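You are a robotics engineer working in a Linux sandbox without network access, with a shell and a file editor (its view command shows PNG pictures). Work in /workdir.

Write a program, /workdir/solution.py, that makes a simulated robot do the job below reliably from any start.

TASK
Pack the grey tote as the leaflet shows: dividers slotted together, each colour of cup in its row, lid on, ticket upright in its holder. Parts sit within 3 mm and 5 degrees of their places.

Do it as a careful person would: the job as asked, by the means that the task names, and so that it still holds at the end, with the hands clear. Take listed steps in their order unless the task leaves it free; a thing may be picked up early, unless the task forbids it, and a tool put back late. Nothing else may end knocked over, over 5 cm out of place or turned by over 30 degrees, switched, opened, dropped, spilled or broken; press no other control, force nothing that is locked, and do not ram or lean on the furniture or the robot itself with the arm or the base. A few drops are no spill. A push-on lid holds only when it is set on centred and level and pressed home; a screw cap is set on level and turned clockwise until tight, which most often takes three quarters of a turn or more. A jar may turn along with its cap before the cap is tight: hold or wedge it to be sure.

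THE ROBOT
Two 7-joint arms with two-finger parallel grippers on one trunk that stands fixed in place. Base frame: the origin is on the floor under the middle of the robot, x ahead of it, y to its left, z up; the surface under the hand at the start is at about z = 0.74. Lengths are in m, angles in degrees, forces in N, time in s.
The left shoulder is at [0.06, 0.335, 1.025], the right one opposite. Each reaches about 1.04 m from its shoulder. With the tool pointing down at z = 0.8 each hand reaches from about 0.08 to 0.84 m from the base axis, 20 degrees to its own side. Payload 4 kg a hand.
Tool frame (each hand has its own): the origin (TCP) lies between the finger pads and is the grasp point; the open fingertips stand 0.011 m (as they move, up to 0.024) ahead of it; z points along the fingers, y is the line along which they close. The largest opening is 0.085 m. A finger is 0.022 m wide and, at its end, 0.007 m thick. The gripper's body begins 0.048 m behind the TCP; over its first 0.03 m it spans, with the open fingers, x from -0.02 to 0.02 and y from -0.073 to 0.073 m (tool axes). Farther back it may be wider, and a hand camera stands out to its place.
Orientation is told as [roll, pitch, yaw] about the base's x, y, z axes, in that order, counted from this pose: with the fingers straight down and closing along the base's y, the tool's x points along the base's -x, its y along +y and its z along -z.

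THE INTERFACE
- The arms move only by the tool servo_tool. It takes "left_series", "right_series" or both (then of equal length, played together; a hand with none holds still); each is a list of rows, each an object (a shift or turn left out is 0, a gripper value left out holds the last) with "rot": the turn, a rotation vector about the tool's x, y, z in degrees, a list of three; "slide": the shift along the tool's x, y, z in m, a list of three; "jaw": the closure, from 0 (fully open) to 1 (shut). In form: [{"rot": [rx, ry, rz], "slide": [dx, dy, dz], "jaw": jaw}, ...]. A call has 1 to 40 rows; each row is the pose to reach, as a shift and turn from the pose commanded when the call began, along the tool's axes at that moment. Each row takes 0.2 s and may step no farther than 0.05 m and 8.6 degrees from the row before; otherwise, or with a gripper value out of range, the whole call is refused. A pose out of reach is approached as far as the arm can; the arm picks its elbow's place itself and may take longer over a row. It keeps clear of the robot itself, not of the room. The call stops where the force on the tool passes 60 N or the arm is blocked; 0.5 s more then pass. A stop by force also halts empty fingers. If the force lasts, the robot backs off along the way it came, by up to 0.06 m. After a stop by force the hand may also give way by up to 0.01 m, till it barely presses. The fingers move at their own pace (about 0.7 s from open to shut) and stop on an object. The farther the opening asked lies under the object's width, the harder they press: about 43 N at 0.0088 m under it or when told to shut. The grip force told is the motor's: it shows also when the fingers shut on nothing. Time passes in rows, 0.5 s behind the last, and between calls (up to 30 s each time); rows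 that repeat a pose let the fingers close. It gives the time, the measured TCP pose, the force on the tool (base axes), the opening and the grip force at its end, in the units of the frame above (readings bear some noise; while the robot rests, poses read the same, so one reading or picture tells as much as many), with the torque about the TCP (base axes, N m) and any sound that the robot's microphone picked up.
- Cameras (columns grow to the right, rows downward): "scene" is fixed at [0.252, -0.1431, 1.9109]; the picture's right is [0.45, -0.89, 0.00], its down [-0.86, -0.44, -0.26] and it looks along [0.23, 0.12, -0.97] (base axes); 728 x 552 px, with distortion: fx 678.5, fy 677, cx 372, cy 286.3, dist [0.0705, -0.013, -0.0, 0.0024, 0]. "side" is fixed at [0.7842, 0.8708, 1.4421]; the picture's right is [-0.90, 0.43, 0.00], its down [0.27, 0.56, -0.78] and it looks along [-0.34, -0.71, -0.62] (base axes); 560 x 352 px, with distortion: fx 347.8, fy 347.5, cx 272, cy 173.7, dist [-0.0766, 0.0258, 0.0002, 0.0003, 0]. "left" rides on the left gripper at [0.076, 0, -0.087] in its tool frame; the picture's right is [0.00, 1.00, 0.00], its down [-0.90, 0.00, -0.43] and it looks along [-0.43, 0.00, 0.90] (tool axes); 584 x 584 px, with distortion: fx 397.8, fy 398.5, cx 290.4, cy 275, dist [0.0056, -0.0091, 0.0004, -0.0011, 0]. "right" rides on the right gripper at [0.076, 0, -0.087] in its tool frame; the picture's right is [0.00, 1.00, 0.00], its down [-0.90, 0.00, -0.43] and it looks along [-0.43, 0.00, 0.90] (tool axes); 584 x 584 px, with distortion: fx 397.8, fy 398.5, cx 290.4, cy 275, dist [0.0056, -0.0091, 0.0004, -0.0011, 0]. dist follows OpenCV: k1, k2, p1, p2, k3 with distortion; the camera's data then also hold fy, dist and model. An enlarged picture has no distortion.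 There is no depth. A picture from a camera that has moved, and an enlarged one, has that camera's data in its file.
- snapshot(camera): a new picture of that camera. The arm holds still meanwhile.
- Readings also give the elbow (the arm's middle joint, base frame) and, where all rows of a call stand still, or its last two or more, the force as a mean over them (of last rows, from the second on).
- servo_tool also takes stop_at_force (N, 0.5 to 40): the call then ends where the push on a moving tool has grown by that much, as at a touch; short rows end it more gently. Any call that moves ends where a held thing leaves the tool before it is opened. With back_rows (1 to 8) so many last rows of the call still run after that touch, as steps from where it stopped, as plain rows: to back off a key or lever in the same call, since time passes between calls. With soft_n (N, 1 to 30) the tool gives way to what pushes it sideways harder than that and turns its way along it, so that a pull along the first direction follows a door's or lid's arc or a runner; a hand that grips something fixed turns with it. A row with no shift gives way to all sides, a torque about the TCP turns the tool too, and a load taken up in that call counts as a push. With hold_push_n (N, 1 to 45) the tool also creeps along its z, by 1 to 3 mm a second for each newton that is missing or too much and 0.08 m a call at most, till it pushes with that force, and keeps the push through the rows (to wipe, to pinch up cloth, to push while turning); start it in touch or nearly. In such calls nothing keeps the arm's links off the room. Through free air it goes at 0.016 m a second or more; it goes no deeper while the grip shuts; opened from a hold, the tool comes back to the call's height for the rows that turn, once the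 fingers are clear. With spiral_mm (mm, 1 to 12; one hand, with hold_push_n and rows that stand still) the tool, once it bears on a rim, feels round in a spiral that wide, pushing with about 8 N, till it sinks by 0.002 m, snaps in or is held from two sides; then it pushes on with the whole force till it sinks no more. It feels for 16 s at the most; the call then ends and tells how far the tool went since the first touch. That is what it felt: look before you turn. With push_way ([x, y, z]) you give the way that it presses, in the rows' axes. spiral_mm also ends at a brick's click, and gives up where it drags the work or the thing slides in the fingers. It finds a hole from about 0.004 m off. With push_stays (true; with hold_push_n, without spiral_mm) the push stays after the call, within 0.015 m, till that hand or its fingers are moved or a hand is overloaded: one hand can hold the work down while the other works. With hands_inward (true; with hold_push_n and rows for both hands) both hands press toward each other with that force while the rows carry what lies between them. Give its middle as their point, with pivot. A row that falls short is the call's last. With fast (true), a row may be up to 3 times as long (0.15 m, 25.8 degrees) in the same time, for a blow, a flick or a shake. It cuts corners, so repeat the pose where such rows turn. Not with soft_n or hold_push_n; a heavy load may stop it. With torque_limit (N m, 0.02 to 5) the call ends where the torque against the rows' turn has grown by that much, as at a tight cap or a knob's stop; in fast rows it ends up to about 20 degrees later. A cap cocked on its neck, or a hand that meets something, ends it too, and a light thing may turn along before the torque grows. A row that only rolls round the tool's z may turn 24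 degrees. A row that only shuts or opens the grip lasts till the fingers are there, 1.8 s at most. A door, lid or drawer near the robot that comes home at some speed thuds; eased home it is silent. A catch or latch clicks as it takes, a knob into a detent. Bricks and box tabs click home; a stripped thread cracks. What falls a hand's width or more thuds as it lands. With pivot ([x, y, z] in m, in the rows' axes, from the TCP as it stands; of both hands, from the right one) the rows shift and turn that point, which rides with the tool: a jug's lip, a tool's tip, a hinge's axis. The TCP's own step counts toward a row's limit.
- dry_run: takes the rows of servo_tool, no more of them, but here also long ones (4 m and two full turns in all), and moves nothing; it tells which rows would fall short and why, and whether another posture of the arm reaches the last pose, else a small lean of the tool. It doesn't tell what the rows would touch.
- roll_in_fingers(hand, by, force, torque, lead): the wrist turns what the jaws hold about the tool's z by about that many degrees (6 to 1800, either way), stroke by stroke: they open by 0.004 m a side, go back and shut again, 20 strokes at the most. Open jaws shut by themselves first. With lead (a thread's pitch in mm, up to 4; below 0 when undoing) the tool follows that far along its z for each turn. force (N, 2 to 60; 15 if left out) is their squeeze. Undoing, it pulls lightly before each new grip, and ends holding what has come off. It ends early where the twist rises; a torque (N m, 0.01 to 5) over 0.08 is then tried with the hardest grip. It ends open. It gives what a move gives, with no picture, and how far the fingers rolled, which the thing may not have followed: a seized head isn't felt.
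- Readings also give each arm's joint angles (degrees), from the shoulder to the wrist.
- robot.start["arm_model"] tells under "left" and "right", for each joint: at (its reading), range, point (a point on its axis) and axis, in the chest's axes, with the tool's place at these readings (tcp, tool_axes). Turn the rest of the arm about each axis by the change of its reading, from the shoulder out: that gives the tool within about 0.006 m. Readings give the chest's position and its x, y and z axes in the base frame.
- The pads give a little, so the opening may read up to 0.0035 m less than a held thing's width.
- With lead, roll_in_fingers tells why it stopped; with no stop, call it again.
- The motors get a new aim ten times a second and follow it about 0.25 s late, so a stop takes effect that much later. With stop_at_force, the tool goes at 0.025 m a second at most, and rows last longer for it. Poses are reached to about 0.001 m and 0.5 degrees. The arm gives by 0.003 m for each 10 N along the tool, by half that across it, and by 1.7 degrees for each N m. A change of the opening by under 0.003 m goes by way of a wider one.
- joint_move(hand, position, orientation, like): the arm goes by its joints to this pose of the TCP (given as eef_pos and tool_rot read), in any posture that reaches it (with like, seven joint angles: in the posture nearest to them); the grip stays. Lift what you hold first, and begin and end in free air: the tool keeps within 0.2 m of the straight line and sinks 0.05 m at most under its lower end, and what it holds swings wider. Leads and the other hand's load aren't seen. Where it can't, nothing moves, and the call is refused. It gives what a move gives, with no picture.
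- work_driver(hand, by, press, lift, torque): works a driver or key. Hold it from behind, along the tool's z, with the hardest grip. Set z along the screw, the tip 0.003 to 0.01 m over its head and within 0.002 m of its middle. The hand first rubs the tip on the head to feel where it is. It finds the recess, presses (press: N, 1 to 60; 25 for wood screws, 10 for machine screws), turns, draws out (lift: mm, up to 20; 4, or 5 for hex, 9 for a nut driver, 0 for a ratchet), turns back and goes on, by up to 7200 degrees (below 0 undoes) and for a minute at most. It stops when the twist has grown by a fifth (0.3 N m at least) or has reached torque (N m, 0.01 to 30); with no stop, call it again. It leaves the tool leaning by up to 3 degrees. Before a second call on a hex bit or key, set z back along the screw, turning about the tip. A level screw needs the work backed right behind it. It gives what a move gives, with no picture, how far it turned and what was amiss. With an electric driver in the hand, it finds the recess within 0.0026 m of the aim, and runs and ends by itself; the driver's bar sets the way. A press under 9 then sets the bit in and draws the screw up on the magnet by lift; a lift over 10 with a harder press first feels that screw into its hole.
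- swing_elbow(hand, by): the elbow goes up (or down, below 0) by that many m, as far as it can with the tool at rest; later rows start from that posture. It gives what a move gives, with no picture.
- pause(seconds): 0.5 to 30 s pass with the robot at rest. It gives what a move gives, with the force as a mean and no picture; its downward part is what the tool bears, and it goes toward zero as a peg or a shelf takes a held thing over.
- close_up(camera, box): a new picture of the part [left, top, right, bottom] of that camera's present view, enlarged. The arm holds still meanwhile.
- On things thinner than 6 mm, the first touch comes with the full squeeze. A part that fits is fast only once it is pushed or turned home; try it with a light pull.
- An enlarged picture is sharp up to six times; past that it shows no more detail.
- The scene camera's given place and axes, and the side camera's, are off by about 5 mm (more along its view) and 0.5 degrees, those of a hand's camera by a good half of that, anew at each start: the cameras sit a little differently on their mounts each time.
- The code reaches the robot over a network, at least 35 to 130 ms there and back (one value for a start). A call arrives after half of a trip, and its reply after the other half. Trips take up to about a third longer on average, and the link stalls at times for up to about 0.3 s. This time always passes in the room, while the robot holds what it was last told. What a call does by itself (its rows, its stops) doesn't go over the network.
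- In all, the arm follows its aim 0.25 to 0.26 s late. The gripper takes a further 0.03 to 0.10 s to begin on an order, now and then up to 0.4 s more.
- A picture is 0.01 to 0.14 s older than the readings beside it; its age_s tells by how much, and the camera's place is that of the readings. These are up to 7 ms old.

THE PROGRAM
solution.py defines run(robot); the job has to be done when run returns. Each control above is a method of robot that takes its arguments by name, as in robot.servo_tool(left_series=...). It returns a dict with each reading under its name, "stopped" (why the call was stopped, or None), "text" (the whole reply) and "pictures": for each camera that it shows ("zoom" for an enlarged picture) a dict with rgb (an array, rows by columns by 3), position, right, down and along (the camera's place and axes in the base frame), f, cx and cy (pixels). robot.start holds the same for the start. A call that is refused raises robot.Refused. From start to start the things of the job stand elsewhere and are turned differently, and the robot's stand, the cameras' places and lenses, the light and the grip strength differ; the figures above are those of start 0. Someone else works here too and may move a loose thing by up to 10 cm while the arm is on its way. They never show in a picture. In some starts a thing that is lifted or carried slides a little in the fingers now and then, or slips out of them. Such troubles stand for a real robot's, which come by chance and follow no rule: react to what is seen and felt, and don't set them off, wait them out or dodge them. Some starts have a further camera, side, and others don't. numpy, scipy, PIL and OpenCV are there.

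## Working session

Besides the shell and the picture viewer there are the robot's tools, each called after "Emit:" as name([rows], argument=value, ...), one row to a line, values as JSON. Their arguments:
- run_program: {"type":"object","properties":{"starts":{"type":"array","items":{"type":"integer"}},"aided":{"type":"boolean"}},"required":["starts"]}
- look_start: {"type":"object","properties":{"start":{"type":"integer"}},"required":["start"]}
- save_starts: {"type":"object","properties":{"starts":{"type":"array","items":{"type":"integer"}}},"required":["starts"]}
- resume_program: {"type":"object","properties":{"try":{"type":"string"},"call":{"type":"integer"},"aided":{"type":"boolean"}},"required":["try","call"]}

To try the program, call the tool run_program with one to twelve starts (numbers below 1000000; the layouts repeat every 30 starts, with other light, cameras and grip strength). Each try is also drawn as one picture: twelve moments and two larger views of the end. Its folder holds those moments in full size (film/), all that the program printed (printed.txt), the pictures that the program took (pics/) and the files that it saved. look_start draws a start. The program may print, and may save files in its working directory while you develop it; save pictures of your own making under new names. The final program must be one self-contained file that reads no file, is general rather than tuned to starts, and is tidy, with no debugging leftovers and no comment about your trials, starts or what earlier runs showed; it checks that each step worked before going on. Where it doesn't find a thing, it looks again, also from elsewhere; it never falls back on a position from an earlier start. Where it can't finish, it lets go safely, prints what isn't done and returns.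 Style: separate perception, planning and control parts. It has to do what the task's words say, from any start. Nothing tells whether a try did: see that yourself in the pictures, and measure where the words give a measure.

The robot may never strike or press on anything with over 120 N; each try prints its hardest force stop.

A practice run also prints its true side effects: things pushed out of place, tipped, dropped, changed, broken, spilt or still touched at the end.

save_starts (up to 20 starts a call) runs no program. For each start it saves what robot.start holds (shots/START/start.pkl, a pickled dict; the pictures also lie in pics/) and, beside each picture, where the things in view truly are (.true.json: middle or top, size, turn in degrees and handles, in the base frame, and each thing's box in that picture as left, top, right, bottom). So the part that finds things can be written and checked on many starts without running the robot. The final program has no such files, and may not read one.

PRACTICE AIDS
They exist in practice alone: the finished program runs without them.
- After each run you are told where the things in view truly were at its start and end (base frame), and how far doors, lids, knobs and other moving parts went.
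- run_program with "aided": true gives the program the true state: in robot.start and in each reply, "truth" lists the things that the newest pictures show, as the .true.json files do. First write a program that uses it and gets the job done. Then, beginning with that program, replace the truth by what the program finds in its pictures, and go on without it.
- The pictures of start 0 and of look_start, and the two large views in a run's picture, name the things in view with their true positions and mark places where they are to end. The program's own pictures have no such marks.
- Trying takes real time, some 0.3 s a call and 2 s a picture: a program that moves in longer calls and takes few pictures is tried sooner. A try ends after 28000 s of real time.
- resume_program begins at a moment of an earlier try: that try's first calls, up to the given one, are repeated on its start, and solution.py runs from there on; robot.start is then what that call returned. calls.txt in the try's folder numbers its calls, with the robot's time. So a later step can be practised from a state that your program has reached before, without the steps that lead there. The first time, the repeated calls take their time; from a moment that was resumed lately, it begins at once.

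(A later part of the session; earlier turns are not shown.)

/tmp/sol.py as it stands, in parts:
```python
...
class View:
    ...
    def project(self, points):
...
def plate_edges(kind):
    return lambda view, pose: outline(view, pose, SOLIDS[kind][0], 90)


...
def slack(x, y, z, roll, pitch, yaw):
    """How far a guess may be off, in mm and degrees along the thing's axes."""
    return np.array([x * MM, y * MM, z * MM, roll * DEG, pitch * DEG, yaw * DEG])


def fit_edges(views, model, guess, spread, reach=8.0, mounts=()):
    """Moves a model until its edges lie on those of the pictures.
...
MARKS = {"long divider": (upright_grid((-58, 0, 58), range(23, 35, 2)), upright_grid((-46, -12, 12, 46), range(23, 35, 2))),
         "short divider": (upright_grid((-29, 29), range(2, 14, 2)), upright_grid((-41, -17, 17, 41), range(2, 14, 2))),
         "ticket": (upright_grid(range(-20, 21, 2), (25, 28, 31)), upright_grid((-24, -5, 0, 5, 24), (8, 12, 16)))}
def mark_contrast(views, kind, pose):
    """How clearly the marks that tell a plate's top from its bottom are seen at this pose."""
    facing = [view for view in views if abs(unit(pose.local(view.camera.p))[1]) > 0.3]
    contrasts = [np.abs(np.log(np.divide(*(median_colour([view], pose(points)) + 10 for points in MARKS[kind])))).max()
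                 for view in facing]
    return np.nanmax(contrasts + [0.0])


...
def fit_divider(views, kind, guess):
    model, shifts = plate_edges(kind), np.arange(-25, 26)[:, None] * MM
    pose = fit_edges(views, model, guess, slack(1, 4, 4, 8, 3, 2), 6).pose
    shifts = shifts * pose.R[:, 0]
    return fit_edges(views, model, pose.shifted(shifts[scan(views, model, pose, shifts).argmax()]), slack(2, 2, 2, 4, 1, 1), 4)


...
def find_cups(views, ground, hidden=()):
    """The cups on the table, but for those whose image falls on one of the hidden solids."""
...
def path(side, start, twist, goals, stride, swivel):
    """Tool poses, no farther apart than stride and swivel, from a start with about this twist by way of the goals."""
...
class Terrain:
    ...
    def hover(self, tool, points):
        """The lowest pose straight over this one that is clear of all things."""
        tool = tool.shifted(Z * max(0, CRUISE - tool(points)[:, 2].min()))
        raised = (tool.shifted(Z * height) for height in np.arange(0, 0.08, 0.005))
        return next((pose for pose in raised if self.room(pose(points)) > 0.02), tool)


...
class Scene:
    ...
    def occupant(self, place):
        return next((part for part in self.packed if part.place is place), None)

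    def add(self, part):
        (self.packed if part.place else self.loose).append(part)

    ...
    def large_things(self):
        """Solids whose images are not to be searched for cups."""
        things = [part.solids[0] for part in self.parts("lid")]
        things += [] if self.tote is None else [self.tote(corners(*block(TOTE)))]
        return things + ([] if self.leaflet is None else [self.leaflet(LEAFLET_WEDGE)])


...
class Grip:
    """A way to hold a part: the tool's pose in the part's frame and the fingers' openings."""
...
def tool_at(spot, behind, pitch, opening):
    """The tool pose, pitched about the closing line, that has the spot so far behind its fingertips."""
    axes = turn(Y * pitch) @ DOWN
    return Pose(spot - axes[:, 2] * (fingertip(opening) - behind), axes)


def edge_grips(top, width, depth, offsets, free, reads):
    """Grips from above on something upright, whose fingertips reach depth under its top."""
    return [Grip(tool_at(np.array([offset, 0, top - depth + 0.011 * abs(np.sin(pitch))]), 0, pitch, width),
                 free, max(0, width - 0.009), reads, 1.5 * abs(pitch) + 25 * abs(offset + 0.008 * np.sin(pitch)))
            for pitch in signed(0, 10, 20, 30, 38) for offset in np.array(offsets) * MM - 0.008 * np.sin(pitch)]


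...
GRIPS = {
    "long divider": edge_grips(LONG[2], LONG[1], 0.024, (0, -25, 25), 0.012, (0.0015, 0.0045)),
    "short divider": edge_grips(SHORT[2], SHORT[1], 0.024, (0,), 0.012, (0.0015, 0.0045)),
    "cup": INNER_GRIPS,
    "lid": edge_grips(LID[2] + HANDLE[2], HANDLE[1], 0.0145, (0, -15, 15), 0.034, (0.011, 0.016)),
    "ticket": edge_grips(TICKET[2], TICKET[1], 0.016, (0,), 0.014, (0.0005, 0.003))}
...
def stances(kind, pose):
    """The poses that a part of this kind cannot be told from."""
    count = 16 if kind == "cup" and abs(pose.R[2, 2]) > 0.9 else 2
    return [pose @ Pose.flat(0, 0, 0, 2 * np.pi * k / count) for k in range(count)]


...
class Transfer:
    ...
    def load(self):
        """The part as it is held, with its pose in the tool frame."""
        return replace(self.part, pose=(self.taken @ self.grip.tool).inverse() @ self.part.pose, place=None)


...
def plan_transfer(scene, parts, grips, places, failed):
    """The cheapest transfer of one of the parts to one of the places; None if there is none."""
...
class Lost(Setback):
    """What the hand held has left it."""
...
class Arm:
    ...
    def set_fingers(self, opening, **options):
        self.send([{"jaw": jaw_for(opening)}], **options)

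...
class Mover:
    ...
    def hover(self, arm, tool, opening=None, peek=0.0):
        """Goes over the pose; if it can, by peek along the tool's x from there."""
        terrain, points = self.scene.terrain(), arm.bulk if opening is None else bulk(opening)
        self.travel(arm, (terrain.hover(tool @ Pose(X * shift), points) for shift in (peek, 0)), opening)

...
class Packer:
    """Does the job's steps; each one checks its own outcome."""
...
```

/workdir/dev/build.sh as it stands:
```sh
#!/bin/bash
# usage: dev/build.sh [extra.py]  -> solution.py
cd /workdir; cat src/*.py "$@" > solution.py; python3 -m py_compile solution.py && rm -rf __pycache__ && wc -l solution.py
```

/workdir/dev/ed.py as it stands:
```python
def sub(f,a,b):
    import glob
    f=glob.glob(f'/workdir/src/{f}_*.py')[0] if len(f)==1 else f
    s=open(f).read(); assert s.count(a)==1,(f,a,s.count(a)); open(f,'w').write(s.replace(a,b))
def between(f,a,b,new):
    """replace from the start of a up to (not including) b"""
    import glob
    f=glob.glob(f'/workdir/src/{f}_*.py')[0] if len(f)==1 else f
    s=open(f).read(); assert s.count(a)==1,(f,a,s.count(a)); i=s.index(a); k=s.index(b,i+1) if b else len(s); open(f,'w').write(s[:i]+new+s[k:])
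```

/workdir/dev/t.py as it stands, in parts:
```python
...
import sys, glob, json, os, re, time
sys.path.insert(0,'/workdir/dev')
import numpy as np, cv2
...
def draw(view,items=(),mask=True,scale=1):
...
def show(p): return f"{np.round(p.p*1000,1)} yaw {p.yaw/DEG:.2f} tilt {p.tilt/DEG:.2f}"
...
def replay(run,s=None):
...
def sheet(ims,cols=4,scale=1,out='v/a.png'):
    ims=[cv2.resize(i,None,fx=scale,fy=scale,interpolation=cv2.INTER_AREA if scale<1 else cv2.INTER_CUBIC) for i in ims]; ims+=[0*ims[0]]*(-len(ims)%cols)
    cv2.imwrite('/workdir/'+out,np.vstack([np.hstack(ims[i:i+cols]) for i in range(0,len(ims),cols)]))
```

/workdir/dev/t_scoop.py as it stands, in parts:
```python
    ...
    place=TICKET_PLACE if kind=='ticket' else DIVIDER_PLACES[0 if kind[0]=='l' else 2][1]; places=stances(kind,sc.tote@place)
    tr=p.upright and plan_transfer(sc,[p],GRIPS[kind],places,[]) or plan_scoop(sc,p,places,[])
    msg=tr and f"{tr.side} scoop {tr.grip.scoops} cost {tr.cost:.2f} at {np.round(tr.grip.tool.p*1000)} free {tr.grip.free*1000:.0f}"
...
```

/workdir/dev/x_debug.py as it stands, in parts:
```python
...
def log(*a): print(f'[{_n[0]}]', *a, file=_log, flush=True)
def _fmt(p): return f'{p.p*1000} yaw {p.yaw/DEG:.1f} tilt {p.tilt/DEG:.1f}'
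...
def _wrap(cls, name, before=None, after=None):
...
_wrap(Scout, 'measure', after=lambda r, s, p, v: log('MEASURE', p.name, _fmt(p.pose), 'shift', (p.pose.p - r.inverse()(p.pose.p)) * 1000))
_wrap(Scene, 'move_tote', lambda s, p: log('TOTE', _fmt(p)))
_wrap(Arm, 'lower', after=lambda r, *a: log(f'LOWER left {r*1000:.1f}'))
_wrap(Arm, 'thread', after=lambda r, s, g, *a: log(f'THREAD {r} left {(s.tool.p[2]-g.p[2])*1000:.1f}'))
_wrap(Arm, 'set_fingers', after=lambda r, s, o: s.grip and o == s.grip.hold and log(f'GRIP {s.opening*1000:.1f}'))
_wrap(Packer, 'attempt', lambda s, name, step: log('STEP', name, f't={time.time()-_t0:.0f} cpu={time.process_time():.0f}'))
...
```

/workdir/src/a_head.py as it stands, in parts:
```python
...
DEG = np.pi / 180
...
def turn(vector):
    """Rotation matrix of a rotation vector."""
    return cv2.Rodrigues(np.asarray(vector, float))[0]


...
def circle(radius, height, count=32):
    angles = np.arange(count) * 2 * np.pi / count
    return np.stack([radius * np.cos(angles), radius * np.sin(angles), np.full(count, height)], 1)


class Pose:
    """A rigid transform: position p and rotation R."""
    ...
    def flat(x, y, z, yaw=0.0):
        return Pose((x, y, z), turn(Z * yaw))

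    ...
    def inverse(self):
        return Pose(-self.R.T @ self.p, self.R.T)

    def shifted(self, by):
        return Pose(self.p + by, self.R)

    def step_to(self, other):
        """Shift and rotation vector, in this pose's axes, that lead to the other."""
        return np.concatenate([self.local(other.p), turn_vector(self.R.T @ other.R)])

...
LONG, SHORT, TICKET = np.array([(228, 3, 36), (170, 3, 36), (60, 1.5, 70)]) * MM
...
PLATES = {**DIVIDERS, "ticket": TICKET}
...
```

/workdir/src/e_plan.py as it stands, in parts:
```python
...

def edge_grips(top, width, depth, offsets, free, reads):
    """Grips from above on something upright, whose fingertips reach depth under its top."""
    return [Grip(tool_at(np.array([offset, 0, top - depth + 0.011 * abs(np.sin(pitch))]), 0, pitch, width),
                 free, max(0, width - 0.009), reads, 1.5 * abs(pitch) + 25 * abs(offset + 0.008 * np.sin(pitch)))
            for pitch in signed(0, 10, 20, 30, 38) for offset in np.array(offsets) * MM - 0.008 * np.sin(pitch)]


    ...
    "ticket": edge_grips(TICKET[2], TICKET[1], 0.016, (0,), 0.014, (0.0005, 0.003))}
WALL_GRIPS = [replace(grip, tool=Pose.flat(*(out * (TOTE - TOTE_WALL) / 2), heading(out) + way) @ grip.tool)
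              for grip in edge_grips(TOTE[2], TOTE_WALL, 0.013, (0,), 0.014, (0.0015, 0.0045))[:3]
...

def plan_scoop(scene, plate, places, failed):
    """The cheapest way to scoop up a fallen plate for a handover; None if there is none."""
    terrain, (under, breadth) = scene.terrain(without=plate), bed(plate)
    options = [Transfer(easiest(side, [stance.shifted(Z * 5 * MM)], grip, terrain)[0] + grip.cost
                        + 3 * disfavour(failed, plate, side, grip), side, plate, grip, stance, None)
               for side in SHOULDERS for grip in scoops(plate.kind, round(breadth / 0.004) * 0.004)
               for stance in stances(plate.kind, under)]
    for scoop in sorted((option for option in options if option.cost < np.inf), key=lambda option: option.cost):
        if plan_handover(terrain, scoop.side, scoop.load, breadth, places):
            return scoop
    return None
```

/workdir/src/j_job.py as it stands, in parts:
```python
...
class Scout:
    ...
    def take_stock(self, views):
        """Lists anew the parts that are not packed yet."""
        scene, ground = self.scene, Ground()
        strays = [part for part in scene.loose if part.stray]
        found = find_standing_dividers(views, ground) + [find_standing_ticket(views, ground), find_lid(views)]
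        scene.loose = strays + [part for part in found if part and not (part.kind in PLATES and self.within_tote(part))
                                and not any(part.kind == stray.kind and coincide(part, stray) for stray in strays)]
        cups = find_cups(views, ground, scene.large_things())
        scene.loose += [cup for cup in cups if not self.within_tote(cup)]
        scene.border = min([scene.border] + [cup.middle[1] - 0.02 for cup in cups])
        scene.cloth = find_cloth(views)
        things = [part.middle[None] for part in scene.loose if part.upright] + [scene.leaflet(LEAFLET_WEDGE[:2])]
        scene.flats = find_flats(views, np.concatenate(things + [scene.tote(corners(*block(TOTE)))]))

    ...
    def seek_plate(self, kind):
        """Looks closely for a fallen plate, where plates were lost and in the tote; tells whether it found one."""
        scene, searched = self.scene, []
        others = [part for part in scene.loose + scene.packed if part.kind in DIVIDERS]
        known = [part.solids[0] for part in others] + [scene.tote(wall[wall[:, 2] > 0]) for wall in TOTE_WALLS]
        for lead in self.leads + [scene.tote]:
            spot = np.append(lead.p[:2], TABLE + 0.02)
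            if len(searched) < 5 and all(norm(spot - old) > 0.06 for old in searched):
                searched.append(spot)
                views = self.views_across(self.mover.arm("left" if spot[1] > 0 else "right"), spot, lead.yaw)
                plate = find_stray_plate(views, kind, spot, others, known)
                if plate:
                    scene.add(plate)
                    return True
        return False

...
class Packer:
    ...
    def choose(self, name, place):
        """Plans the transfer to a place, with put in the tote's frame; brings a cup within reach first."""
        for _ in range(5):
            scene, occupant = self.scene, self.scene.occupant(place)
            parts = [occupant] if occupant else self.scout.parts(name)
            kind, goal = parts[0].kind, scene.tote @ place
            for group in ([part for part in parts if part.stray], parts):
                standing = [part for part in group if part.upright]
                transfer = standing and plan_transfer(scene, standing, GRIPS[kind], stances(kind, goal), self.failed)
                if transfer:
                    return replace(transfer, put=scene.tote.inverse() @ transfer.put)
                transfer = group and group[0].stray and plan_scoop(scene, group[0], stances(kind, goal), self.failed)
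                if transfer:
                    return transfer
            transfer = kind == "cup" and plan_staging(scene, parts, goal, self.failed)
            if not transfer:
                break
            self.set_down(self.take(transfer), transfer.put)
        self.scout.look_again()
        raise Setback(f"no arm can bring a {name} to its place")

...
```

```bash
cd /workdir && python3 - <<'E'
import sys; sys.path.insert(0,'dev')
from ed import *
sub('e','''def edge_grips(top, width, depth, offsets, free, reads):
    """Grips from above on something upright, whose fingertips reach depth under its top."""
    return [Grip(tool_at(np.array([offset, 0, top - depth + 0.011 * abs(np.sin(pitch))]), 0, pitch, width),
                 free, max(0, width - 0.009), reads, 1.5 * abs(pitch) + 25 * abs(offset + 0.008 * np.sin(pitch)))
''','''def edge_grips(top, width, depth, offsets, free, reads, cost=0.0):
    """Grips from above on something upright, whose fingertips reach depth under its top."""
    return [Grip(tool_at(np.array([offset, 0, top - depth + 0.011 * abs(np.sin(pitch))]), 0, pitch, width),
                 free, max(0, width - 0.009), reads, cost + 1.5 * abs(pitch) + 25 * abs(offset + 0.008 * np.sin(pitch)))
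''')
sub('e','''WALL_GRIPS = [''','''# For a divider that has come to stand close to other things.
TIGHT_GRIPS = {kind: [grip for depth in (0.024, 0.013, 0.007)
                      for grip in edge_grips(LONG[2], LONG[1], depth, offsets, 0.0095, (0.0015, 0.0045), 0.02 / depth)]
               for kind, offsets in (("long divider", (0, -40, 40, -75, 75)), ("short divider", (0, -58, 58)))}
WALL_GRIPS = [''')
sub('e','''def plan_scoop(scene, plate, places, failed):
    """The cheapest way to scoop up a fallen plate for a handover; None if there is none."""
''','''def plan_rescue(scene, plate, places, failed):
    """The transfer of a stray plate that still stands, or else its scoop; None if there is neither."""
    grips = GRIPS[plate.kind] + TIGHT_GRIPS.get(plate.kind, [])
    return (plate.upright and plan_transfer(scene, [plate], grips, places, failed)) or plan_scoop(scene, plate, places, failed)


def plan_scoop(scene, plate, places, failed):
    """The cheapest way to scoop up a plate for a handover; None if there is none."""
''')
between('j','            scene, occupant = self.scene, self.scene.occupant(place)','            transfer = kind == "cup" and','''            scene, occupant = self.scene, self.scene.occupant(place)
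            parts = [occupant] if occupant else self.scout.parts(name)
            kind, goal = parts[0].kind, scene.tote @ place
            strays, standing = [part for part in parts if part.stray], [part for part in parts if part.upright]
            transfer = ((strays and plan_rescue(scene, strays[0], stances(kind, goal), self.failed))
                        or (standing and plan_transfer(scene, standing, GRIPS[kind], stances(kind, goal), self.failed)))
            if transfer:
                return replace(transfer, put=transfer.put and scene.tote.inverse() @ transfer.put)
''')
sub('j','''        cups = find_cups(views, ground, scene.large_things())
''','''        self.leads += [part.pose for part in scene.loose if part.kind in PLATES]
        cups = find_cups(views, ground, scene.large_things())
''')
sub('j','for lead in self.leads + [scene.tote]:','for lead in self.leads[:3] + [scene.tote] + self.leads[3:]:')
sub('dev/t_scoop.py','p.upright and plan_transfer(sc,[p],GRIPS[kind],places,[]) or plan_scoop(sc,p,places,[])','plan_rescue(sc,p,places,[])')
sub('dev/x_debug.py',"_wrap(Scene, 'move_tote'","""_wrap(Scout, 'seek_plate', after=lambda r, s, k: log('SEEK', k, r and _fmt(s.scene.loose[-1].pose)))
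_wrap(Packer, 'hand_over', lambda *a: log('HANDOVER'))
_hp = held_plate
def held_plate(view, kind, expected):
    r = _hp(view, kind, expected); log('HELDPLATE', None if r is expected else expected.step_to(r) * _K); return r
_wrap(Scene, 'move_tote'""")
E
python3 dev/t_scoop.py
cat > dev/x_slips.py <<'E'

# ---- development only: plates only, each dropped once
_steps, _take, _dropped = Packer.steps, Packer.take, set()
Packer.steps = lambda s: [(n, f) for n, f in _steps(s) if 'cup' not in n and 'lid' not in n]
def _take2(s, t, place=None):
    arm = _take(s, t, place)
    if id(place) not in _dropped:
        _dropped.add(id(place)); rng = np.random.default_rng([int(arm.robot.start['left_eef_pos'][0] * 1e4), len(_dropped)])
        mode = rng.choice(['straight', 'aside', 'tilted', 'way'], p=[.15, .25, .35, .25]); log('INJECT', mode)
        tool = arm.aim
        if mode != 'straight': tool = tool.shifted(np.append(rng.normal(0, 0.015, 2), 0))
        if mode == 'way': tool = tool.shifted((s.scene.tote.p - tool.p) * (1, 1, 0) * rng.uniform(0.2, 0.6))
        if mode in ('tilted', 'way'): tool = tool @ Pose(R=turn(X * rng.choice([-1, 1]) * rng.uniform(8, 25) * DEG + Z * rng.normal(0, 4) * DEG))
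        try: s.mover.hover(arm, tool)
        except Setback: pass
        arm.set_fingers(0.03); raise Lost('injected')
    return arm
Packer.take = _take2
E
dev/build.sh dev/x_debug.py dev/x_slips.py
```

```text
140 long divider rack 5 again 0.0 left scoop False cost 1.00 at [ 0.  0. 36.] free 12 1s
140 short divider rack 0 again 0.0 left scoop False cost 4.05 at [55.  0. 38.] free 10 1s
140 long divider tote 0 again 0.0 right scoop False cost 0.54 at [ 0.  0. 36.] free 12 1s
141 ticket table 89 again 0.2 right scoop True cost 0.52 at [ 8.  0. 19.] free 71 | offer (40, 80) taker (51, 177) cost 1.29 at [ 0.  0. 78.] 2s
141 long divider rack 67 again 0.0 left scoop True cost 2.95 at [-88.   0.  23.] free 47 | offer (55, 300) taker (44, 331) cost 1.31 at [ 3.  0. 38.] 1s
141 short divider rack 6 again 0.0 left scoop False cost 2.48 at [ 0.  0. 36.] free 10 0s
141 long divider tote 1 again 0.0 right scoop False cost 0.54 at [ 0.  0. 36.] free 12 1s
141 short divider lid 84 again 0.2 left scoop True cost 1.34 at [45.  0. 23.] free 47 | offer (40, 180) taker (45, 184) cost 1.51 at [-3.  0. 38.] 1s
141 short divider rim 76 again 0.0 None 0s
147 ticket lid 76 again 0.8 left scoop True cost 0.73 at [ 6.  0. 20.] free 71 | offer (40, 100) taker (41, 180) cost 1.45 at [ 0.  0. 78.] 1s
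147 long divider rack 33 again 0.0 left scoop False cost 2.50 at [ 0.  0. 47.] free 10 1s
147 short divider rack 0 again 0.0 left scoop False cost 0.94 at [ 0.  0. 36.] free 12 0s
147 long divider lid 92 again 0.5 left scoop True cost 1.14 at [-30.   0.  23.] free 47 | offer (40, 200) taker (54, 189) cost 1.85 at [25.  0. 36.] 1s
147 short divider tote 1 again 0.1 left scoop False cost 0.43 at [ 0.  0. 36.] free 12 0s
147 short divider rim 0 again 0.0 None 1s
2431 solution.py
```

Emit:
run_program(starts=[140,141,147,122])

```text
start 140: the program crashed; ended at 350 s after 163 calls; force stops 0; side effects: tote long is still touched; picture: runs/022_start140/film.png
truly, at the start (base frame, m): grey tote middle [0.527, 0.06, 0.769], turned 172.0 degrees; long divider middle [0.509, 0.413, 0.766], turned -91.0 degrees; long divider middle [0.535, 0.413, 0.766], turned -91.0 degrees; short divider middle [0.43, 0.452, 0.766], turned -91.0 degrees; short divider middle [0.456, 0.451, 0.766], turned -91.0 degrees; short divider middle [0.482, 0.414, 0.766], turned -91.0 degrees; white tasting cup middle [0.382, -0.438, 0.763], turned 15.0 degrees; white tasting cup middle [0.521, -0.208, 0.771], turned 106.0 degrees; white tasting cup middle [0.449, -0.099, 0.763], turned 75.0 degrees; white tasting cup middle [0.502, -0.486, 0.763], turned 117.0 degrees; green tasting cup middle [0.356, -0.211, 0.761], turned 76.0 degrees; green tasting cup middle [0.696, -0.097, 0.763], turned -4.0 degrees; green tasting cup middle [0.893, -0.32, 0.763], turned 179.0 degrees; green tasting cup middle [0.701, 0.031, 0.763], turned 82.0 degrees; blue tasting cup middle [0.686, -0.477, 0.761], turned -3.0 degrees; blue tasting cup middle [0.613, -0.293, 0.771], turned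 -31.0 degrees
truly, at the end (base frame, m): grey tote middle [0.526, 0.059, 0.769], turned 171.0 degrees; long divider middle [0.522, 0.028, 0.762], turned -9.0 degrees; long divider middle [0.571, 0.262, 0.75], turned -124.0 degrees; short divider middle [0.433, 0.446, 0.766], turned -90.0 degrees; short divider middle [0.459, 0.446, 0.766], turned -89.0 degrees; short divider middle [0.486, 0.409, 0.766], turned -89.0 degrees; white tasting cup middle [0.382, -0.438, 0.763], turned 15.0 degrees; white tasting cup middle [0.521, -0.208, 0.771], turned 106.0 degrees; white tasting cup middle [0.449, -0.099, 0.763], turned 75.0 degrees; white tasting cup middle [0.502, -0.486, 0.763], turned 117.0 degrees; green tasting cup middle [0.356, -0.211, 0.761], turned 76.0 degrees; green tasting cup middle [0.696, -0.097, 0.763], turned -4.0 degrees; green tasting cup middle [0.893, -0.32, 0.763], turned 179.0 degrees; green tasting cup middle [0.701, 0.031, 0.763], turned 82.0 degrees; blue tasting cup middle [0.686, -0.477, 0.761], turned -3.0 degrees; blue tasting cup middle [0.613, -0.293, 0.771], turned -31.0 degrees
a long divider: injected
a long divider: injected
Traceback (most recent call last):
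  File "solution.py", line 2411, in run
    try: _run(_Robot(robot))
         ~~~~^^^^^^^^^^^^^^^
  File "solution.py", line 2339, in run
    while steps and packer.attempt(*steps[0]):
                    ~~~~~~~~~~~~~~^^^^^^^^^^^
  File "solution.py", line 2385, in wrapped
    try: r = f(*a, **k)
             ~^^^^^^^^^
  File "solution.py", line 2310, in attempt
    step()
    ~~~~^^
  File "solution.py", line 2079, in pack
    self.fill(name, place, put_in)
    ~~~~~~~~~^^^^^^^^^^^^^^^^^^^^^
  File "solution.py", line 2085, in fill
    arm = self.take(transfer, place)
  File "solution.py", line 2419, in _take2
    arm = _take(s, t, place)
  File "solution.py", line 2385, in wrapped
    try: r = f(*a, **k)
             ~^^^^^^^^^
  File "solution.py", line 2138, in take
    self.grasp(arm, grip, transfer.taken, (np.concatenate(part.solids) @ up).max() + 6 * MM - lowest, part.name, up)
    ~~~~~~~~~~^^^^^^^^^^^^^^^^^^^^^^^^^^^^^^^^^^^^^^^^^^^^^^^^^^^^^^^^^^^^^^^^^^^^^^^^^^^^^^^^^^^^^^^^^^^^^^^^^^^^^^
  File "solution.py", line 2154, in grasp
    arm.set_fingers(grip.hold, hold_push_n=3)
    ~~~~~~~~~~~~~~~^^^^^^^^^^^^^^^^^^^^^^^^^^
  File "solution.py", line 2389, in wrapped
    if after: after(r, *a, **k)
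              ~~~~~^^^^^^^^^^^^
TypeError: <lambda>() got an unexpected keyword argument 'hold_push_n'

start 141: the program ran to its end; ended at 412 s after 164 calls; force stops 0; side effects: none; picture: runs/022_start141/film.png
truly, at the start (base frame, m): grey tote middle [0.541, -0.006, 0.769], turned -134.0 degrees; long divider middle [0.519, 0.325, 0.766], turned -86.0 degrees; long divider middle [0.546, 0.327, 0.766], turned -86.0 degrees; short divider middle [0.437, 0.356, 0.766], turned -86.0 degrees; short divider middle [0.464, 0.358, 0.766], turned -86.0 degrees; short divider middle [0.493, 0.323, 0.766], turned -86.0 degrees; white tasting cup middle [0.424, -0.301, 0.763], turned -125.0 degrees; white tasting cup middle [0.516, -0.463, 0.763], turned 137.0 degrees; white tasting cup middle [0.908, -0.365, 0.763], turned 126.0 degrees; white tasting cup middle [0.628, -0.369, 0.771], turned -117.0 degrees; green tasting cup middle [0.472, -0.194, 0.771], turned -1.0 degrees; green tasting cup middle [0.642, -0.282, 0.771], turned -171.0 degrees; green tasting cup middle [0.64, -0.473, 0.763], turned 15.0 degrees; green tasting cup middle [0.508, -0.259, 0.771], turned -179.0 degrees; blue tasting cup middle [0.43, -0.414, 0.763], turned -15.0 degrees; blue tasting cup middle [0.737, -0.221, 0.771], turned 107.0 degrees
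truly, at the end (base frame, m): grey tote middle [0.541, -0.006, 0.769], turned -134.0 degrees; long divider middle [0.468, 0.212, 0.766], turned -100.0 degrees; long divider middle [0.544, 0.327, 0.766], turned -86.0 degrees; short divider middle [0.436, 0.358, 0.766], turned -86.0 degrees; short divider middle [0.462, 0.36, 0.766], turned -87.0 degrees; short divider middle [0.491, 0.324, 0.766], turned -86.0 degrees; white tasting cup middle [0.424, -0.301, 0.763], turned -125.0 degrees; white tasting cup middle [0.516, -0.463, 0.763], turned 137.0 degrees; white tasting cup middle [0.908, -0.365, 0.763], turned 126.0 degrees; white tasting cup middle [0.628, -0.369, 0.771], turned -117.0 degrees; green tasting cup middle [0.472, -0.194, 0.771], turned -1.0 degrees; green tasting cup middle [0.642, -0.282, 0.771], turned -171.0 degrees; green tasting cup middle [0.64, -0.473, 0.763], turned 15.0 degrees; green tasting cup middle [0.508, -0.259, 0.771], turned -179.0 degrees; blue tasting cup middle [0.43, -0.414, 0.763], turned -15.0 degrees; blue tasting cup middle [0.737, -0.221, 0.771], turned 107.0 degrees
a long divider: injected
a long divider: the fingers missed the long divider
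a long divider: the fingers missed the long divider
a long divider: the long divider is no longer where it was
a long divider: the long divider is no longer where it was
a long divider: the fingers missed the long divider
Not done: a long divider, a long divider, a short divider, a short divider, a short divider, the ticket

start 147: the program crashed; ended at 209 s after 93 calls; force stops 0; side effects: tote long is still touched; tote lid is still touched; picture: runs/022_start147/film.png
truly, at the start (base frame, m): grey tote middle [0.542, 0.039, 0.769], turned -91.0 degrees; long divider middle [0.481, 0.354, 0.766], turned -91.0 degrees; long divider middle [0.508, 0.353, 0.766], turned -91.0 degrees; short divider middle [0.403, 0.393, 0.766], turned -91.0 degrees; short divider middle [0.429, 0.393, 0.766], turned -91.0 degrees; short divider middle [0.455, 0.354, 0.766], turned -91.0 degrees; white tasting cup middle [0.614, -0.459, 0.763], turned -20.0 degrees; white tasting cup middle [0.439, -0.424, 0.771], turned -92.0 degrees; white tasting cup middle [0.388, -0.038, 0.763], turned -44.0 degrees; white tasting cup middle [0.739, -0.444, 0.763], turned -69.0 degrees; green tasting cup middle [0.488, -0.241, 0.771], turned -93.0 degrees; green tasting cup middle [0.605, -0.24, 0.771], turned -96.0 degrees; green tasting cup middle [0.702, -0.199, 0.771], turned -3.0 degrees; green tasting cup middle [0.461, -0.133, 0.763], turned -130.0 degrees; blue tasting cup middle [0.37, -0.467, 0.763], turned -87.0 degrees; blue tasting cup middle [0.847, -0.252, 0.763], turned -56.0 degrees
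truly, at the end (base frame, m): grey tote middle [0.542, 0.039, 0.769], turned -91.0 degrees; long divider middle [0.481, 0.354, 0.766], turned -91.0 degrees; long divider middle [0.531, 0.348, 0.762], turned -91.0 degrees; short divider middle [0.402, 0.393, 0.766], turned -91.0 degrees; short divider middle [0.428, 0.392, 0.766], turned -91.0 degrees; short divider middle [0.454, 0.354, 0.766], turned -91.0 degrees; white tasting cup middle [0.614, -0.459, 0.763], turned -20.0 degrees; white tasting cup middle [0.439, -0.424, 0.771], turned -92.0 degrees; white tasting cup middle [0.388, -0.038, 0.763], turned -44.0 degrees; white tasting cup middle [0.739, -0.444, 0.763], turned -69.0 degrees; green tasting cup middle [0.488, -0.241, 0.771], turned -93.0 degrees; green tasting cup middle [0.605, -0.24, 0.771], turned -96.0 degrees; green tasting cup middle [0.702, -0.199, 0.771], turned -3.0 degrees; green tasting cup middle [0.461, -0.133, 0.763], turned -130.0 degrees; blue tasting cup middle [0.37, -0.467, 0.763], turned -87.0 degrees; blue tasting cup middle [0.847, -0.252, 0.763], turned -56.0 degrees
a long divider: injected
Traceback (most recent call last):
  File "solution.py", line 2411, in run
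    try: _run(_Robot(robot))
         ~~~~^^^^^^^^^^^^^^^
  File "solution.py", line 2339, in run
    while steps and packer.attempt(*steps[0]):
                    ~~~~~~~~~~~~~~^^^^^^^^^^^
  File "solution.py", line 2385, in wrapped
    try: r = f(*a, **k)
             ~^^^^^^^^^
  File "solution.py", line 2310, in attempt
    step()
    ~~~~^^
  File "solution.py", line 2079, in pack
    self.fill(name, place, put_in)
    ~~~~~~~~~^^^^^^^^^^^^^^^^^^^^^
  File "solution.py", line 2085, in fill
    arm = self.take(transfer, place)
  File "solution.py", line 2419, in _take2
    arm = _take(s, t, place)
  File "solution.py", line 2385, in wrapped
    try: r = f(*a, **k)
             ~^^^^^^^^^
  File "solution.py", line 2138, in take
    self.grasp(arm, grip, transfer.taken, (np.concatenate(part.solids) @ up).max() + 6 * MM - lowest, part.name, up)
    ~~~~~~~~~~^^^^^^^^^^^^^^^^^^^^^^^^^^^^^^^^^^^^^^^^^^^^^^^^^^^^^^^^^^^^^^^^^^^^^^^^^^^^^^^^^^^^^^^^^^^^^^^^^^^^^^
  File "solution.py", line 2154, in grasp
    arm.set_fingers(grip.hold, hold_push_n=3)
    ~~~~~~~~~~~~~~~^^^^^^^^^^^^^^^^^^^^^^^^^^
  File "solution.py", line 2389, in wrapped
    if after: after(r, *a, **k)
              ~~~~~^^^^^^^^^^^^
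TypeError: <lambda>() got an unexpected keyword argument 'hold_push_n'

start 122: the program crashed; ended at 443 s after 168 calls; force stops 0; side effects: tote long is still touched; picture: runs/022_start122/film.png
truly, at the start (base frame, m): grey tote middle [0.605, 0.057, 0.769], turned -102.0 degrees; long divider middle [0.52, 0.371, 0.766], turned -90.0 degrees; long divider middle [0.547, 0.371, 0.766], turned -90.0 degrees; short divider middle [0.44, 0.408, 0.766], turned -90.0 degrees; short divider middle [0.467, 0.408, 0.766], turned -90.0 degrees; short divider middle [0.494, 0.371, 0.766], turned -90.0 degrees; white tasting cup middle [0.705, -0.411, 0.771], turned -27.0 degrees; white tasting cup middle [0.534, -0.125, 0.761], turned 4.0 degrees; white tasting cup middle [0.446, 0.001, 0.763], turned -168.0 degrees; white tasting cup middle [0.541, -0.492, 0.763], turned -169.0 degrees; green tasting cup middle [0.636, -0.144, 0.763], turned 29.0 degrees; green tasting cup middle [0.625, -0.269, 0.771], turned 31.0 degrees; green tasting cup middle [0.559, -0.382, 0.771], turned 142.0 degrees; green tasting cup middle [0.459, -0.196, 0.771], turned -149.0 degrees; blue tasting cup middle [0.48, -0.421, 0.771], turned 2.0 degrees; blue tasting cup middle [0.707, -0.126, 0.763], turned 4.0 degrees
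truly, at the end (base frame, m): grey tote middle [0.605, 0.057, 0.769], turned -102.0 degrees; long divider middle [0.511, 0.371, 0.766], turned -89.0 degrees; long divider middle [0.557, 0.367, 0.758], turned -89.0 degrees; short divider middle [0.431, 0.407, 0.766], turned -89.0 degrees; short divider middle [0.458, 0.407, 0.766], turned -89.0 degrees; short divider middle [0.485, 0.37, 0.766], turned -89.0 degrees; white tasting cup middle [0.705, -0.411, 0.771], turned -27.0 degrees; white tasting cup middle [0.534, -0.125, 0.761], turned 4.0 degrees; white tasting cup middle [0.446, 0.001, 0.763], turned -168.0 degrees; white tasting cup middle [0.541, -0.492, 0.763], turned -169.0 degrees; green tasting cup middle [0.636, -0.144, 0.763], turned 29.0 degrees; green tasting cup middle [0.625, -0.269, 0.771], turned 31.0 degrees; green tasting cup middle [0.559, -0.382, 0.771], turned 142.0 degrees; green tasting cup middle [0.459, -0.196, 0.771], turned -149.0 degrees; blue tasting cup middle [0.48, -0.421, 0.771], turned 2.0 degrees; blue tasting cup middle [0.707, -0.126, 0.763], turned 4.0 degrees
a long divider: injected
a long divider: no arm can bring a long divider to its place
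a long divider: no arm can bring a long divider to its place
a long divider: no arm can bring a long divider to its place
a long divider: no arm can bring a long divider to its place
Traceback (most recent call last):
  File "solution.py", line 2411, in run
    try: _run(_Robot(robot))
         ~~~~^^^^^^^^^^^^^^^
  File "solution.py", line 2339, in run
    while steps and packer.attempt(*steps[0]):
                    ~~~~~~~~~~~~~~^^^^^^^^^^^
  File "solution.py", line 2385, in wrapped
    try: r = f(*a, **k)
             ~^^^^^^^^^
  File "solution.py", line 2310, in attempt
    step()
    ~~~~^^
  File "solution.py", line 2079, in pack
    self.fill(name, place, put_in)
    ~~~~~~~~~^^^^^^^^^^^^^^^^^^^^^
  File "solution.py", line 2085, in fill
    arm = self.take(transfer, place)
  File "solution.py", line 2419, in _take2
    arm = _take(s, t, place)
  File "solution.py", line 2385, in wrapped
    try: r = f(*a, **k)
             ~^^^^^^^^^
  File "solution.py", line 2138, in take
    self.grasp(arm, grip, transfer.taken, (np.concatenate(part.solids) @ up).max() + 6 * MM - lowest, part.name, up)
    ~~~~~~~~~~^^^^^^^^^^^^^^^^^^^^^^^^^^^^^^^^^^^^^^^^^^^^^^^^^^^^^^^^^^^^^^^^^^^^^^^^^^^^^^^^^^^^^^^^^^^^^^^^^^^^^^
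  File "solution.py", line 2154, in grasp
    arm.set_fingers(grip.hold, hold_push_n=3)
    ~~~~~~~~~~~~~~~^^^^^^^^^^^^^^^^^^^^^^^^^^
  File "solution.py", line 2389, in wrapped
    if after: after(r, *a, **k)
              ~~~~~^^^^^^^^^^^^
TypeError: <lambda>() got an unexpected keyword argument 'hold_push_n'
```

```bash
cd /workdir && sed -i 's/after=lambda r, s, o: s.grip/after=lambda r, s, o, **k: s.grip/' dev/x_debug.py && for s in 140 141 147 122; do echo == $s; grep "INJECT\|SEEK\|TAKE\|MEASURE\|GRIP\|LOWER\|REGROUP\|SOUND\|PACKED" runs/022_start$s/log.txt | sed 's/\].*SOUND/] SOUND/' | tail -n +5 | cut -c1-120 | head -34; done
```

```text
== 140
[65] GRIP 2.4
[66] INJECT way
[68] REGROUP injected
[76] SEEK long divider [482.  294.1 777.2] yaw -79.3 tilt 119.9
[76] TAKE long divider [482.  294.1 777.2] yaw -79.3 tilt 119.9 left cost 1.50 free 0.043 pitch -0
[84] MEASURE long divider [482.2 294.3 777.9] yaw -79.3 tilt 120.0 shift [0.2 0.2 0.7]
[86] MEASURE long divider [482.2 294.3 777.9] yaw -79.3 tilt 120.0 shift [-0.  0.  0.]
[90] LOWER left -0.2
[92] GRIP 32.5
[102] LOWER left 1.2
[104] GRIP 3.4
[113] LOWER left 4.7
[121] PACKED long divider [-0.  -0.  -0.4 -0.  -0.  -0. ]
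[121] TAKE long divider [536.2 412.5 748.2] yaw 89.4 tilt 0.0 left cost 0.64 free 0.012 pitch -0
[125] MEASURE long divider [536.8 412.5 747.9] yaw 89.4 tilt 0.0 shift [ 0.6  0.  -0.3]
[127] MEASURE long divider [536.6 412.3 747.9] yaw 89.3 tilt 0.0 shift [-0.3 -0.2  0.1]
[130] LOWER left -0.4
[137] GRIP 2.7
[138] INJECT way
[140] REGROUP injected
[147] SEEK long divider [571.  259.1 749.8] yaw -126.0 tilt 90.2
[147] TAKE long divider [571.  259.1 749.8] yaw -126.0 tilt 90.2 left cost 0.96 free 0.047 pitch -0
[155] MEASURE long divider [570.2 258.9 749.9] yaw -126.0 tilt 93.2 shift [-0.8 -0.2  0.2]
[157] MEASURE long divider [570.1 258.9 749.9] yaw -126.0 tilt 93.2 shift [-0. -0. -0.]
[161] LOWER left 0.5
== 141
[63] GRIP 2.7
[64] INJECT way
[66] REGROUP injected
[74] SEEK long divider [457.9 212.4 783.5] yaw -101.3 tilt 167.0
[74] TAKE long divider [457.9 212.4 783.5] yaw -101.3 tilt 167.0 right cost 2.51 free 0.023 pitch 10
[84] MEASURE long divider [458.4 212.6 782.7] yaw -101.3 tilt 167.0 shift [ 0.5  0.2 -0.8]
[86] MEASURE long divider [458.4 212.6 782.7] yaw -101.3 tilt 167.0 shift [0. 0. 0.]
[88] LOWER left -0.9
[90] GRIP 2.9
[90] REGROUP the fingers missed the long divider
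[92] TAKE long divider [458.4 212.6 782.7] yaw -101.3 tilt 167.0 right cost 5.18 free 0.023 pitch 10
[100] MEASURE long divider [459.9 213.1 783.6] yaw -101.6 tilt 174.0 shift [1.5 0.4 0.9]
[102] MEASURE long divider [459.9 213.1 783.6] yaw -101.6 tilt 174.0 shift [ 0.   0.1 -0. ]
[104] LOWER left -0.4
[106] GRIP 3.0
[106] REGROUP the fingers missed the long divider
[108] TAKE long divider [459.9 213.1 783.6] yaw -101.6 tilt 174.0 right cost 7.31 free 0.019 pitch 10
[127] SEEK long divider [464.1 212.  748.6] yaw 78.2 tilt 0.2
[127] REGROUP the long divider is no longer where it was
[127] TAKE long divider [464.1 212.  748.6] yaw 78.2 tilt 0.2 left cost 5.01 free 0.0095 pitch -0
[139] SEEK long divider [463.7 212.  784.5] yaw -101.8 tilt 163.8
[139] REGROUP the long divider is no longer where it was
[139] TAKE long divider [463.7 212.  784.5] yaw -101.8 tilt 163.8 right cost 11.52 free 0.023 pitch -10
[150] MEASURE long divider [463.7 211.6 782.8] yaw -101.7 tilt 161.8 shift [ 0.1 -0.4 -1.7]
[153] MEASURE long divider [463.8 212.2 782.8] yaw -101.7 tilt 161.7 shift [0.1 0.6 0. ]
[159] LOWER left 0.0
[161] GRIP 3.1
[161] REGROUP the fingers missed the long divider
== 147
[69] GRIP 3.1
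[70] INJECT aside
[72] REGROUP injected
[79] SEEK long divider [512.3 348.1 764.6] yaw 88.7 tilt 100.1
[79] TAKE long divider [512.3 348.1 764.6] yaw 88.7 tilt 100.1 left cost 1.14 free 0.047 pitch -0
[85] MEASURE long divider [512.1 347.6 764.8] yaw 88.7 tilt 99.7 shift [-0.2 -0.5  0.2]
[87] MEASURE long divider [512.1 347.6 764.8] yaw 88.7 tilt 99.7 shift [-0.  0. -0.]
[91] LOWER left 0.7
== 122
[64] GRIP 3.1
[65] INJECT tilted
[67] REGROUP injected
[74] SEEK long divider [568.4 365.7 764.1] yaw 89.2 tilt 92.5
[91] REGROUP no arm can bring a long divider to its place
[112] REGROUP no arm can bring a long divider to its place
[131] REGROUP no arm can bring a long divider to its place
[149] REGROUP no arm can bring a long divider to its place
[149] TAKE long divider [568.4 365.7 764.1] yaw 89.2 tilt 92.5 left cost 1.02 free 0.047 pitch -0
[156] MEASURE long divider [568.9 365.9 764.2] yaw 89.1 tilt 92.3 shift [0.5 0.2 0.1]
[158] MEASURE long divider [568.9 365.9 764.2] yaw 89.1 tilt 92.3 shift [-0.  0.  0.]
[166] LOWER left 2.1
```

```bash
cd /workdir && for s in 140 147 122; do echo == $s; grep -v Traceback runs/022_start$s/log.txt | grep "^\[" | tail -7 | sed 's/ J \[[^]]*\] L[0-9]*//; s/    servo/ s/' | cut -c1-150; done; python3 - <<'E'
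import sys; sys.path.insert(0,'/workdir/dev')
from t import *
ims=[]
for s in (140,141,147,122):
    R=replay('022',s); D=pickle.load(open(f'runs/022_start{s}/data.pkl','rb'))
    idx=[i for i,e in enumerate(D) if e['tag'].endswith('close_views/views_across')]
    i=idx[-3] if s!=141 else idx[0]
    for j in (1,3): 
        v=R[i+j]; ims.append(draw(v,[]))
sheet(ims,4,.7)
E
```

```text
== 140
[158] s l 7  [538.2 245.  777.1] w46.9 el6 F [ 0.  -0.7  0.7]  
[159] s l 1  [538.2 245.1 777.5] w46.9 el6 F [-0.7  0.5  0.1]  
[160] s l 1  [537.5 246.3 777.6] w46.9 el6 F [ 0.1  0.4 -0.5]  
[161] s l 1 {'stop_at_force': 4} [536.5 246.5 770.8] w46.9 el6 F [ 0.5 -0.3  0.5]  
[161] LOWER left 0.5
[162] s l 4 {'stop_at_force': 3} [536.5 246.4 770.8] w46.9 el5 F [-0.9  0.4  1.6] STOP stopped in row 3 (left hand): the force on the tool changed by 
[163] s l 1 {'hold_push_n': 3} [537.9 246.6 773.8] w0.1 el5 F [-0.7  0.   3.3]  
== 147
[88] s l 5  [527.6 315.8 793.3] w46.7 el7 F [ 0.   0.5 -0.3]  
[89] s l 1  [527.7 316.8 793.2] w46.7 el6 F [-0.5  0.7  0.7]  
[90] s l 1  [528.4 316.8 793.3] w46.7 el6 F [ 0.3 -0.7 -0.2]  
[91] s l 1 {'stop_at_force': 4} [528.6 317.5 781. ] w46.7 el6 F [-0.6 -0.5  0.5]  
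[91] LOWER left 0.7
[92] s l 4 {'stop_at_force': 3} [528.7 317.4 779.1] w46.7 el6 F [-0.6  0.4  0.6] STOP stopped in row 3 (left hand): the force on the tool changed by a
[93] s l 1 {'hold_push_n': 3} [530.6 317.3 780.8] w36.1 el7 F [0.  0.2 3.5]  
== 122
[163] s l 1  [550.8 396.3 797.6] w49.6 el1 F [-3.1 -0.6 22.2]  
[164] s l 1  [548.2 396.9 787. ] w52.6 el1 F [-4.9 -0.6  7.9]  
[165] s l 1  [551.8 396.7 787.1] w51.1 el1 F [0.6 0.9 4.9]  
[166] s l 1 {'stop_at_force': 4} [552.6 396.  786.2] w51.1 el2 F [-0.1 -0.2  4.6] STOP stopped in row 1 (left hand): the force on the tool changed by 
[166] LOWER left 2.1
[167] s l 5 {'stop_at_force': 3} [552.3 396.2 784.9] w51.1 el1 F [1.  0.4 4.5] STOP stopped in row 4 (left hand): the force on the tool changed by as 
[168] s l 1 {'hold_push_n': 3} [553.1 395.7 786.6] w0.1 el2 F [ 1.9 -1.6  4.5]  
```

View /workdir/v/a.png

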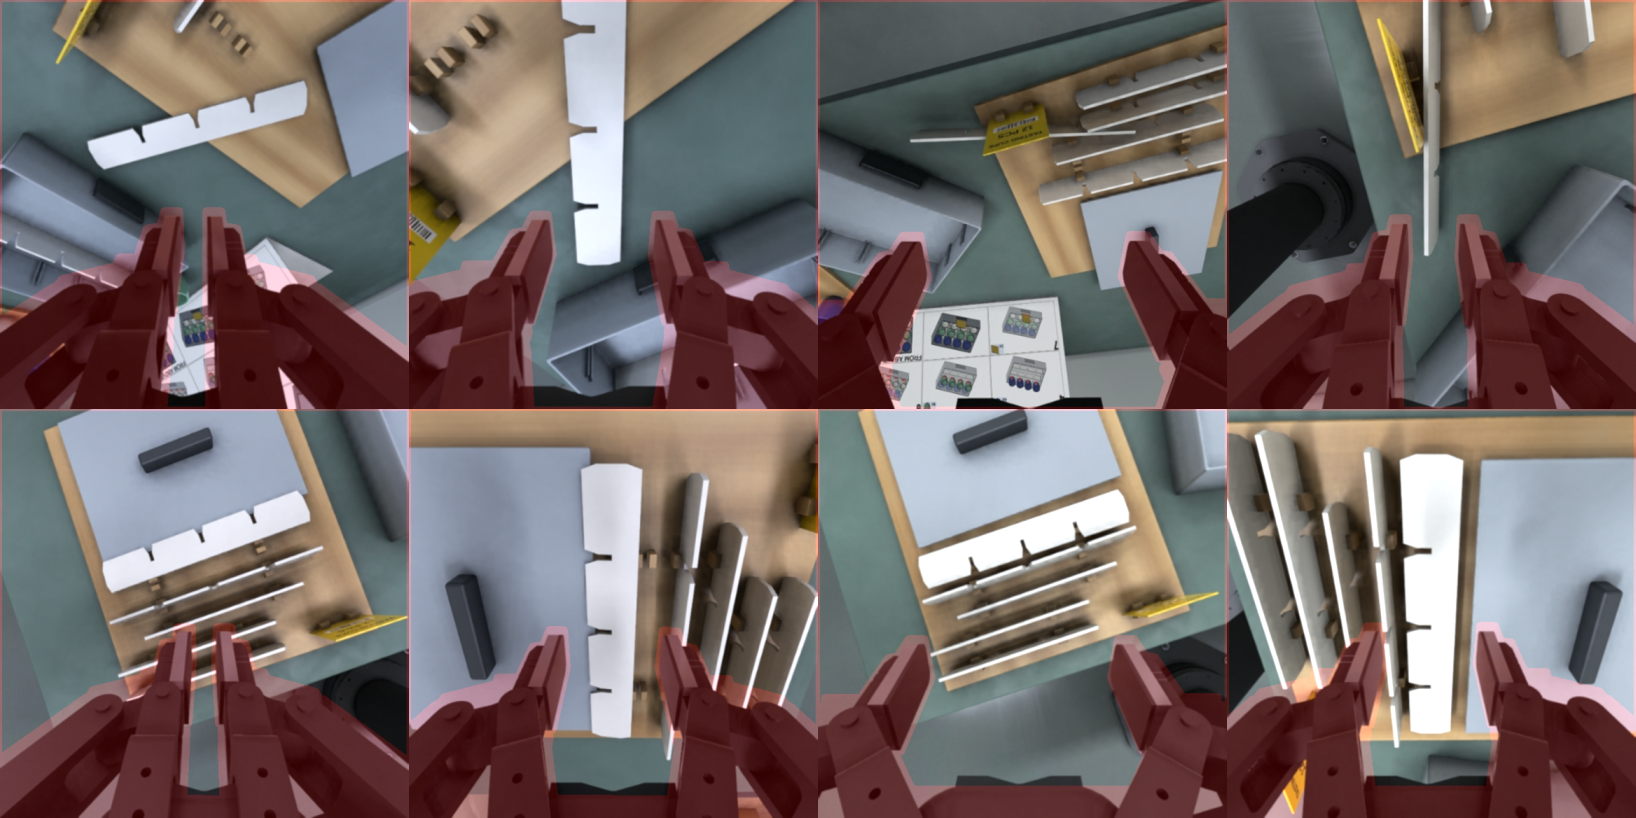

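```bash
cd /workdir && cat > /tmp/q.py <<'E'
import sys; sys.path.insert(0,'/workdir/dev')
from t import *
R=replay('022',141); D=pickle.load(open(f'runs/022_start141/data.pkl','rb'))
idx=[i for i,e in enumerate(D) if e['tag'].endswith('views_across')][::3]; print(idx); ims=[]
for i in idx:
    vs=[R[i+j] for j in range(3)]; kind='long divider'
    g=Pose.flat(.4605+(i>30)*.003,.212,.748,78.3*DEG)
    f=fit_divider(vs,kind,g); fl=f.pose@Pose(Z*.036,turn(Y*np.pi))
    print(i,vs[0].side,round(f.support,2),f.shown,show(f.pose),np.round([[mark_contrast([v],kind,p) for v in vs] for p in (f.pose,fl)],2).tolist(),[round(fit_edges([v],plate_edges(kind),f.pose,slack(1,1,1,.1,.1,.1),3).support,2) for v in vs])
    if i in idx[:2]:
      for v in vs:
        im=draw(v,[(f.pose,plate_edges(kind))],False,2); c=v.project(f.pose(Z*.018)[None])[0]*2
        for p,col in ((f.pose,(0,255,0)),(fl,(255,0,255))):
            for u in v.project(p(MARKS[kind][0]))*2+.5: cv2.circle(im,(int(u[0]+.5),int(u[1]+.5)),1,col,-1)
        ims.append(cv2.getRectSubPix(im,(660,300),(float(int(c[0]))+.5,float(int(c[1]))+.5)))
sheet(ims,3,1)
E
python3 /tmp/q.py
```

```text
[22, 25, 29, 33, 36, 39, 42, 45]
22 left 0.62 270 [459.5 210.9 745.5] yaw 78.59 tilt 3.26 [[0.0, 0.0, 0.02], [0.0, 0.0, 0.33]] [np.float64(0.44), np.float64(0.96), np.float64(0.51)]
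25 right 0.64 270 [458.4 213.  746.8] yaw 78.68 tilt 0.34 [[0.0, 0.18, 0.01], [0.0, 0.38, 0.02]] [np.float64(0.98), np.float64(0.42), np.float64(0.58)]
29 right 0.62 270 [459.5 213.2 747.6] yaw 78.38 tilt 6.29 [[0.0, 0.26, 0.0], [0.0, 0.42, 0.0]] [np.float64(0.6), np.float64(0.46), np.float64(0.8)]
33 right 0.68 270 [464.5 212.2 746.9] yaw 78.26 tilt 0.49 [[0.0, 0.15, 0.03], [0.0, 0.24, 0.11]] [np.float64(1.0), np.float64(0.54), np.float64(0.53)]
36 left 0.68 270 [464.1 212.  748.6] yaw 78.20 tilt 0.21 [[0.0, 0.75, 0.02], [0.0, 0.31, 0.07]] [np.float64(0.98), np.float64(0.49), np.float64(0.54)]
39 left 0.71 270 [463.4 211.8 748. ] yaw 78.17 tilt 0.33 [[0.0, 0.0, 0.02], [0.0, 0.0, 0.07]] [np.float64(0.99), np.float64(0.59), np.float64(0.58)]
42 left 0.71 270 [463.4 212.  748.2] yaw 78.18 tilt 0.74 [[0.0, 0.0, 0.01], [0.0, 0.0, 0.09]] [np.float64(0.98), np.float64(0.59), np.float64(0.56)]
45 right 0.69 270 [464.1 212.1 746.7] yaw 78.26 tilt 0.07 [[0.0, 0.03, 0.04], [0.0, 0.24, 0.13]] [np.float64(1.0), np.float64(0.57), np.float64(0.54)]
```

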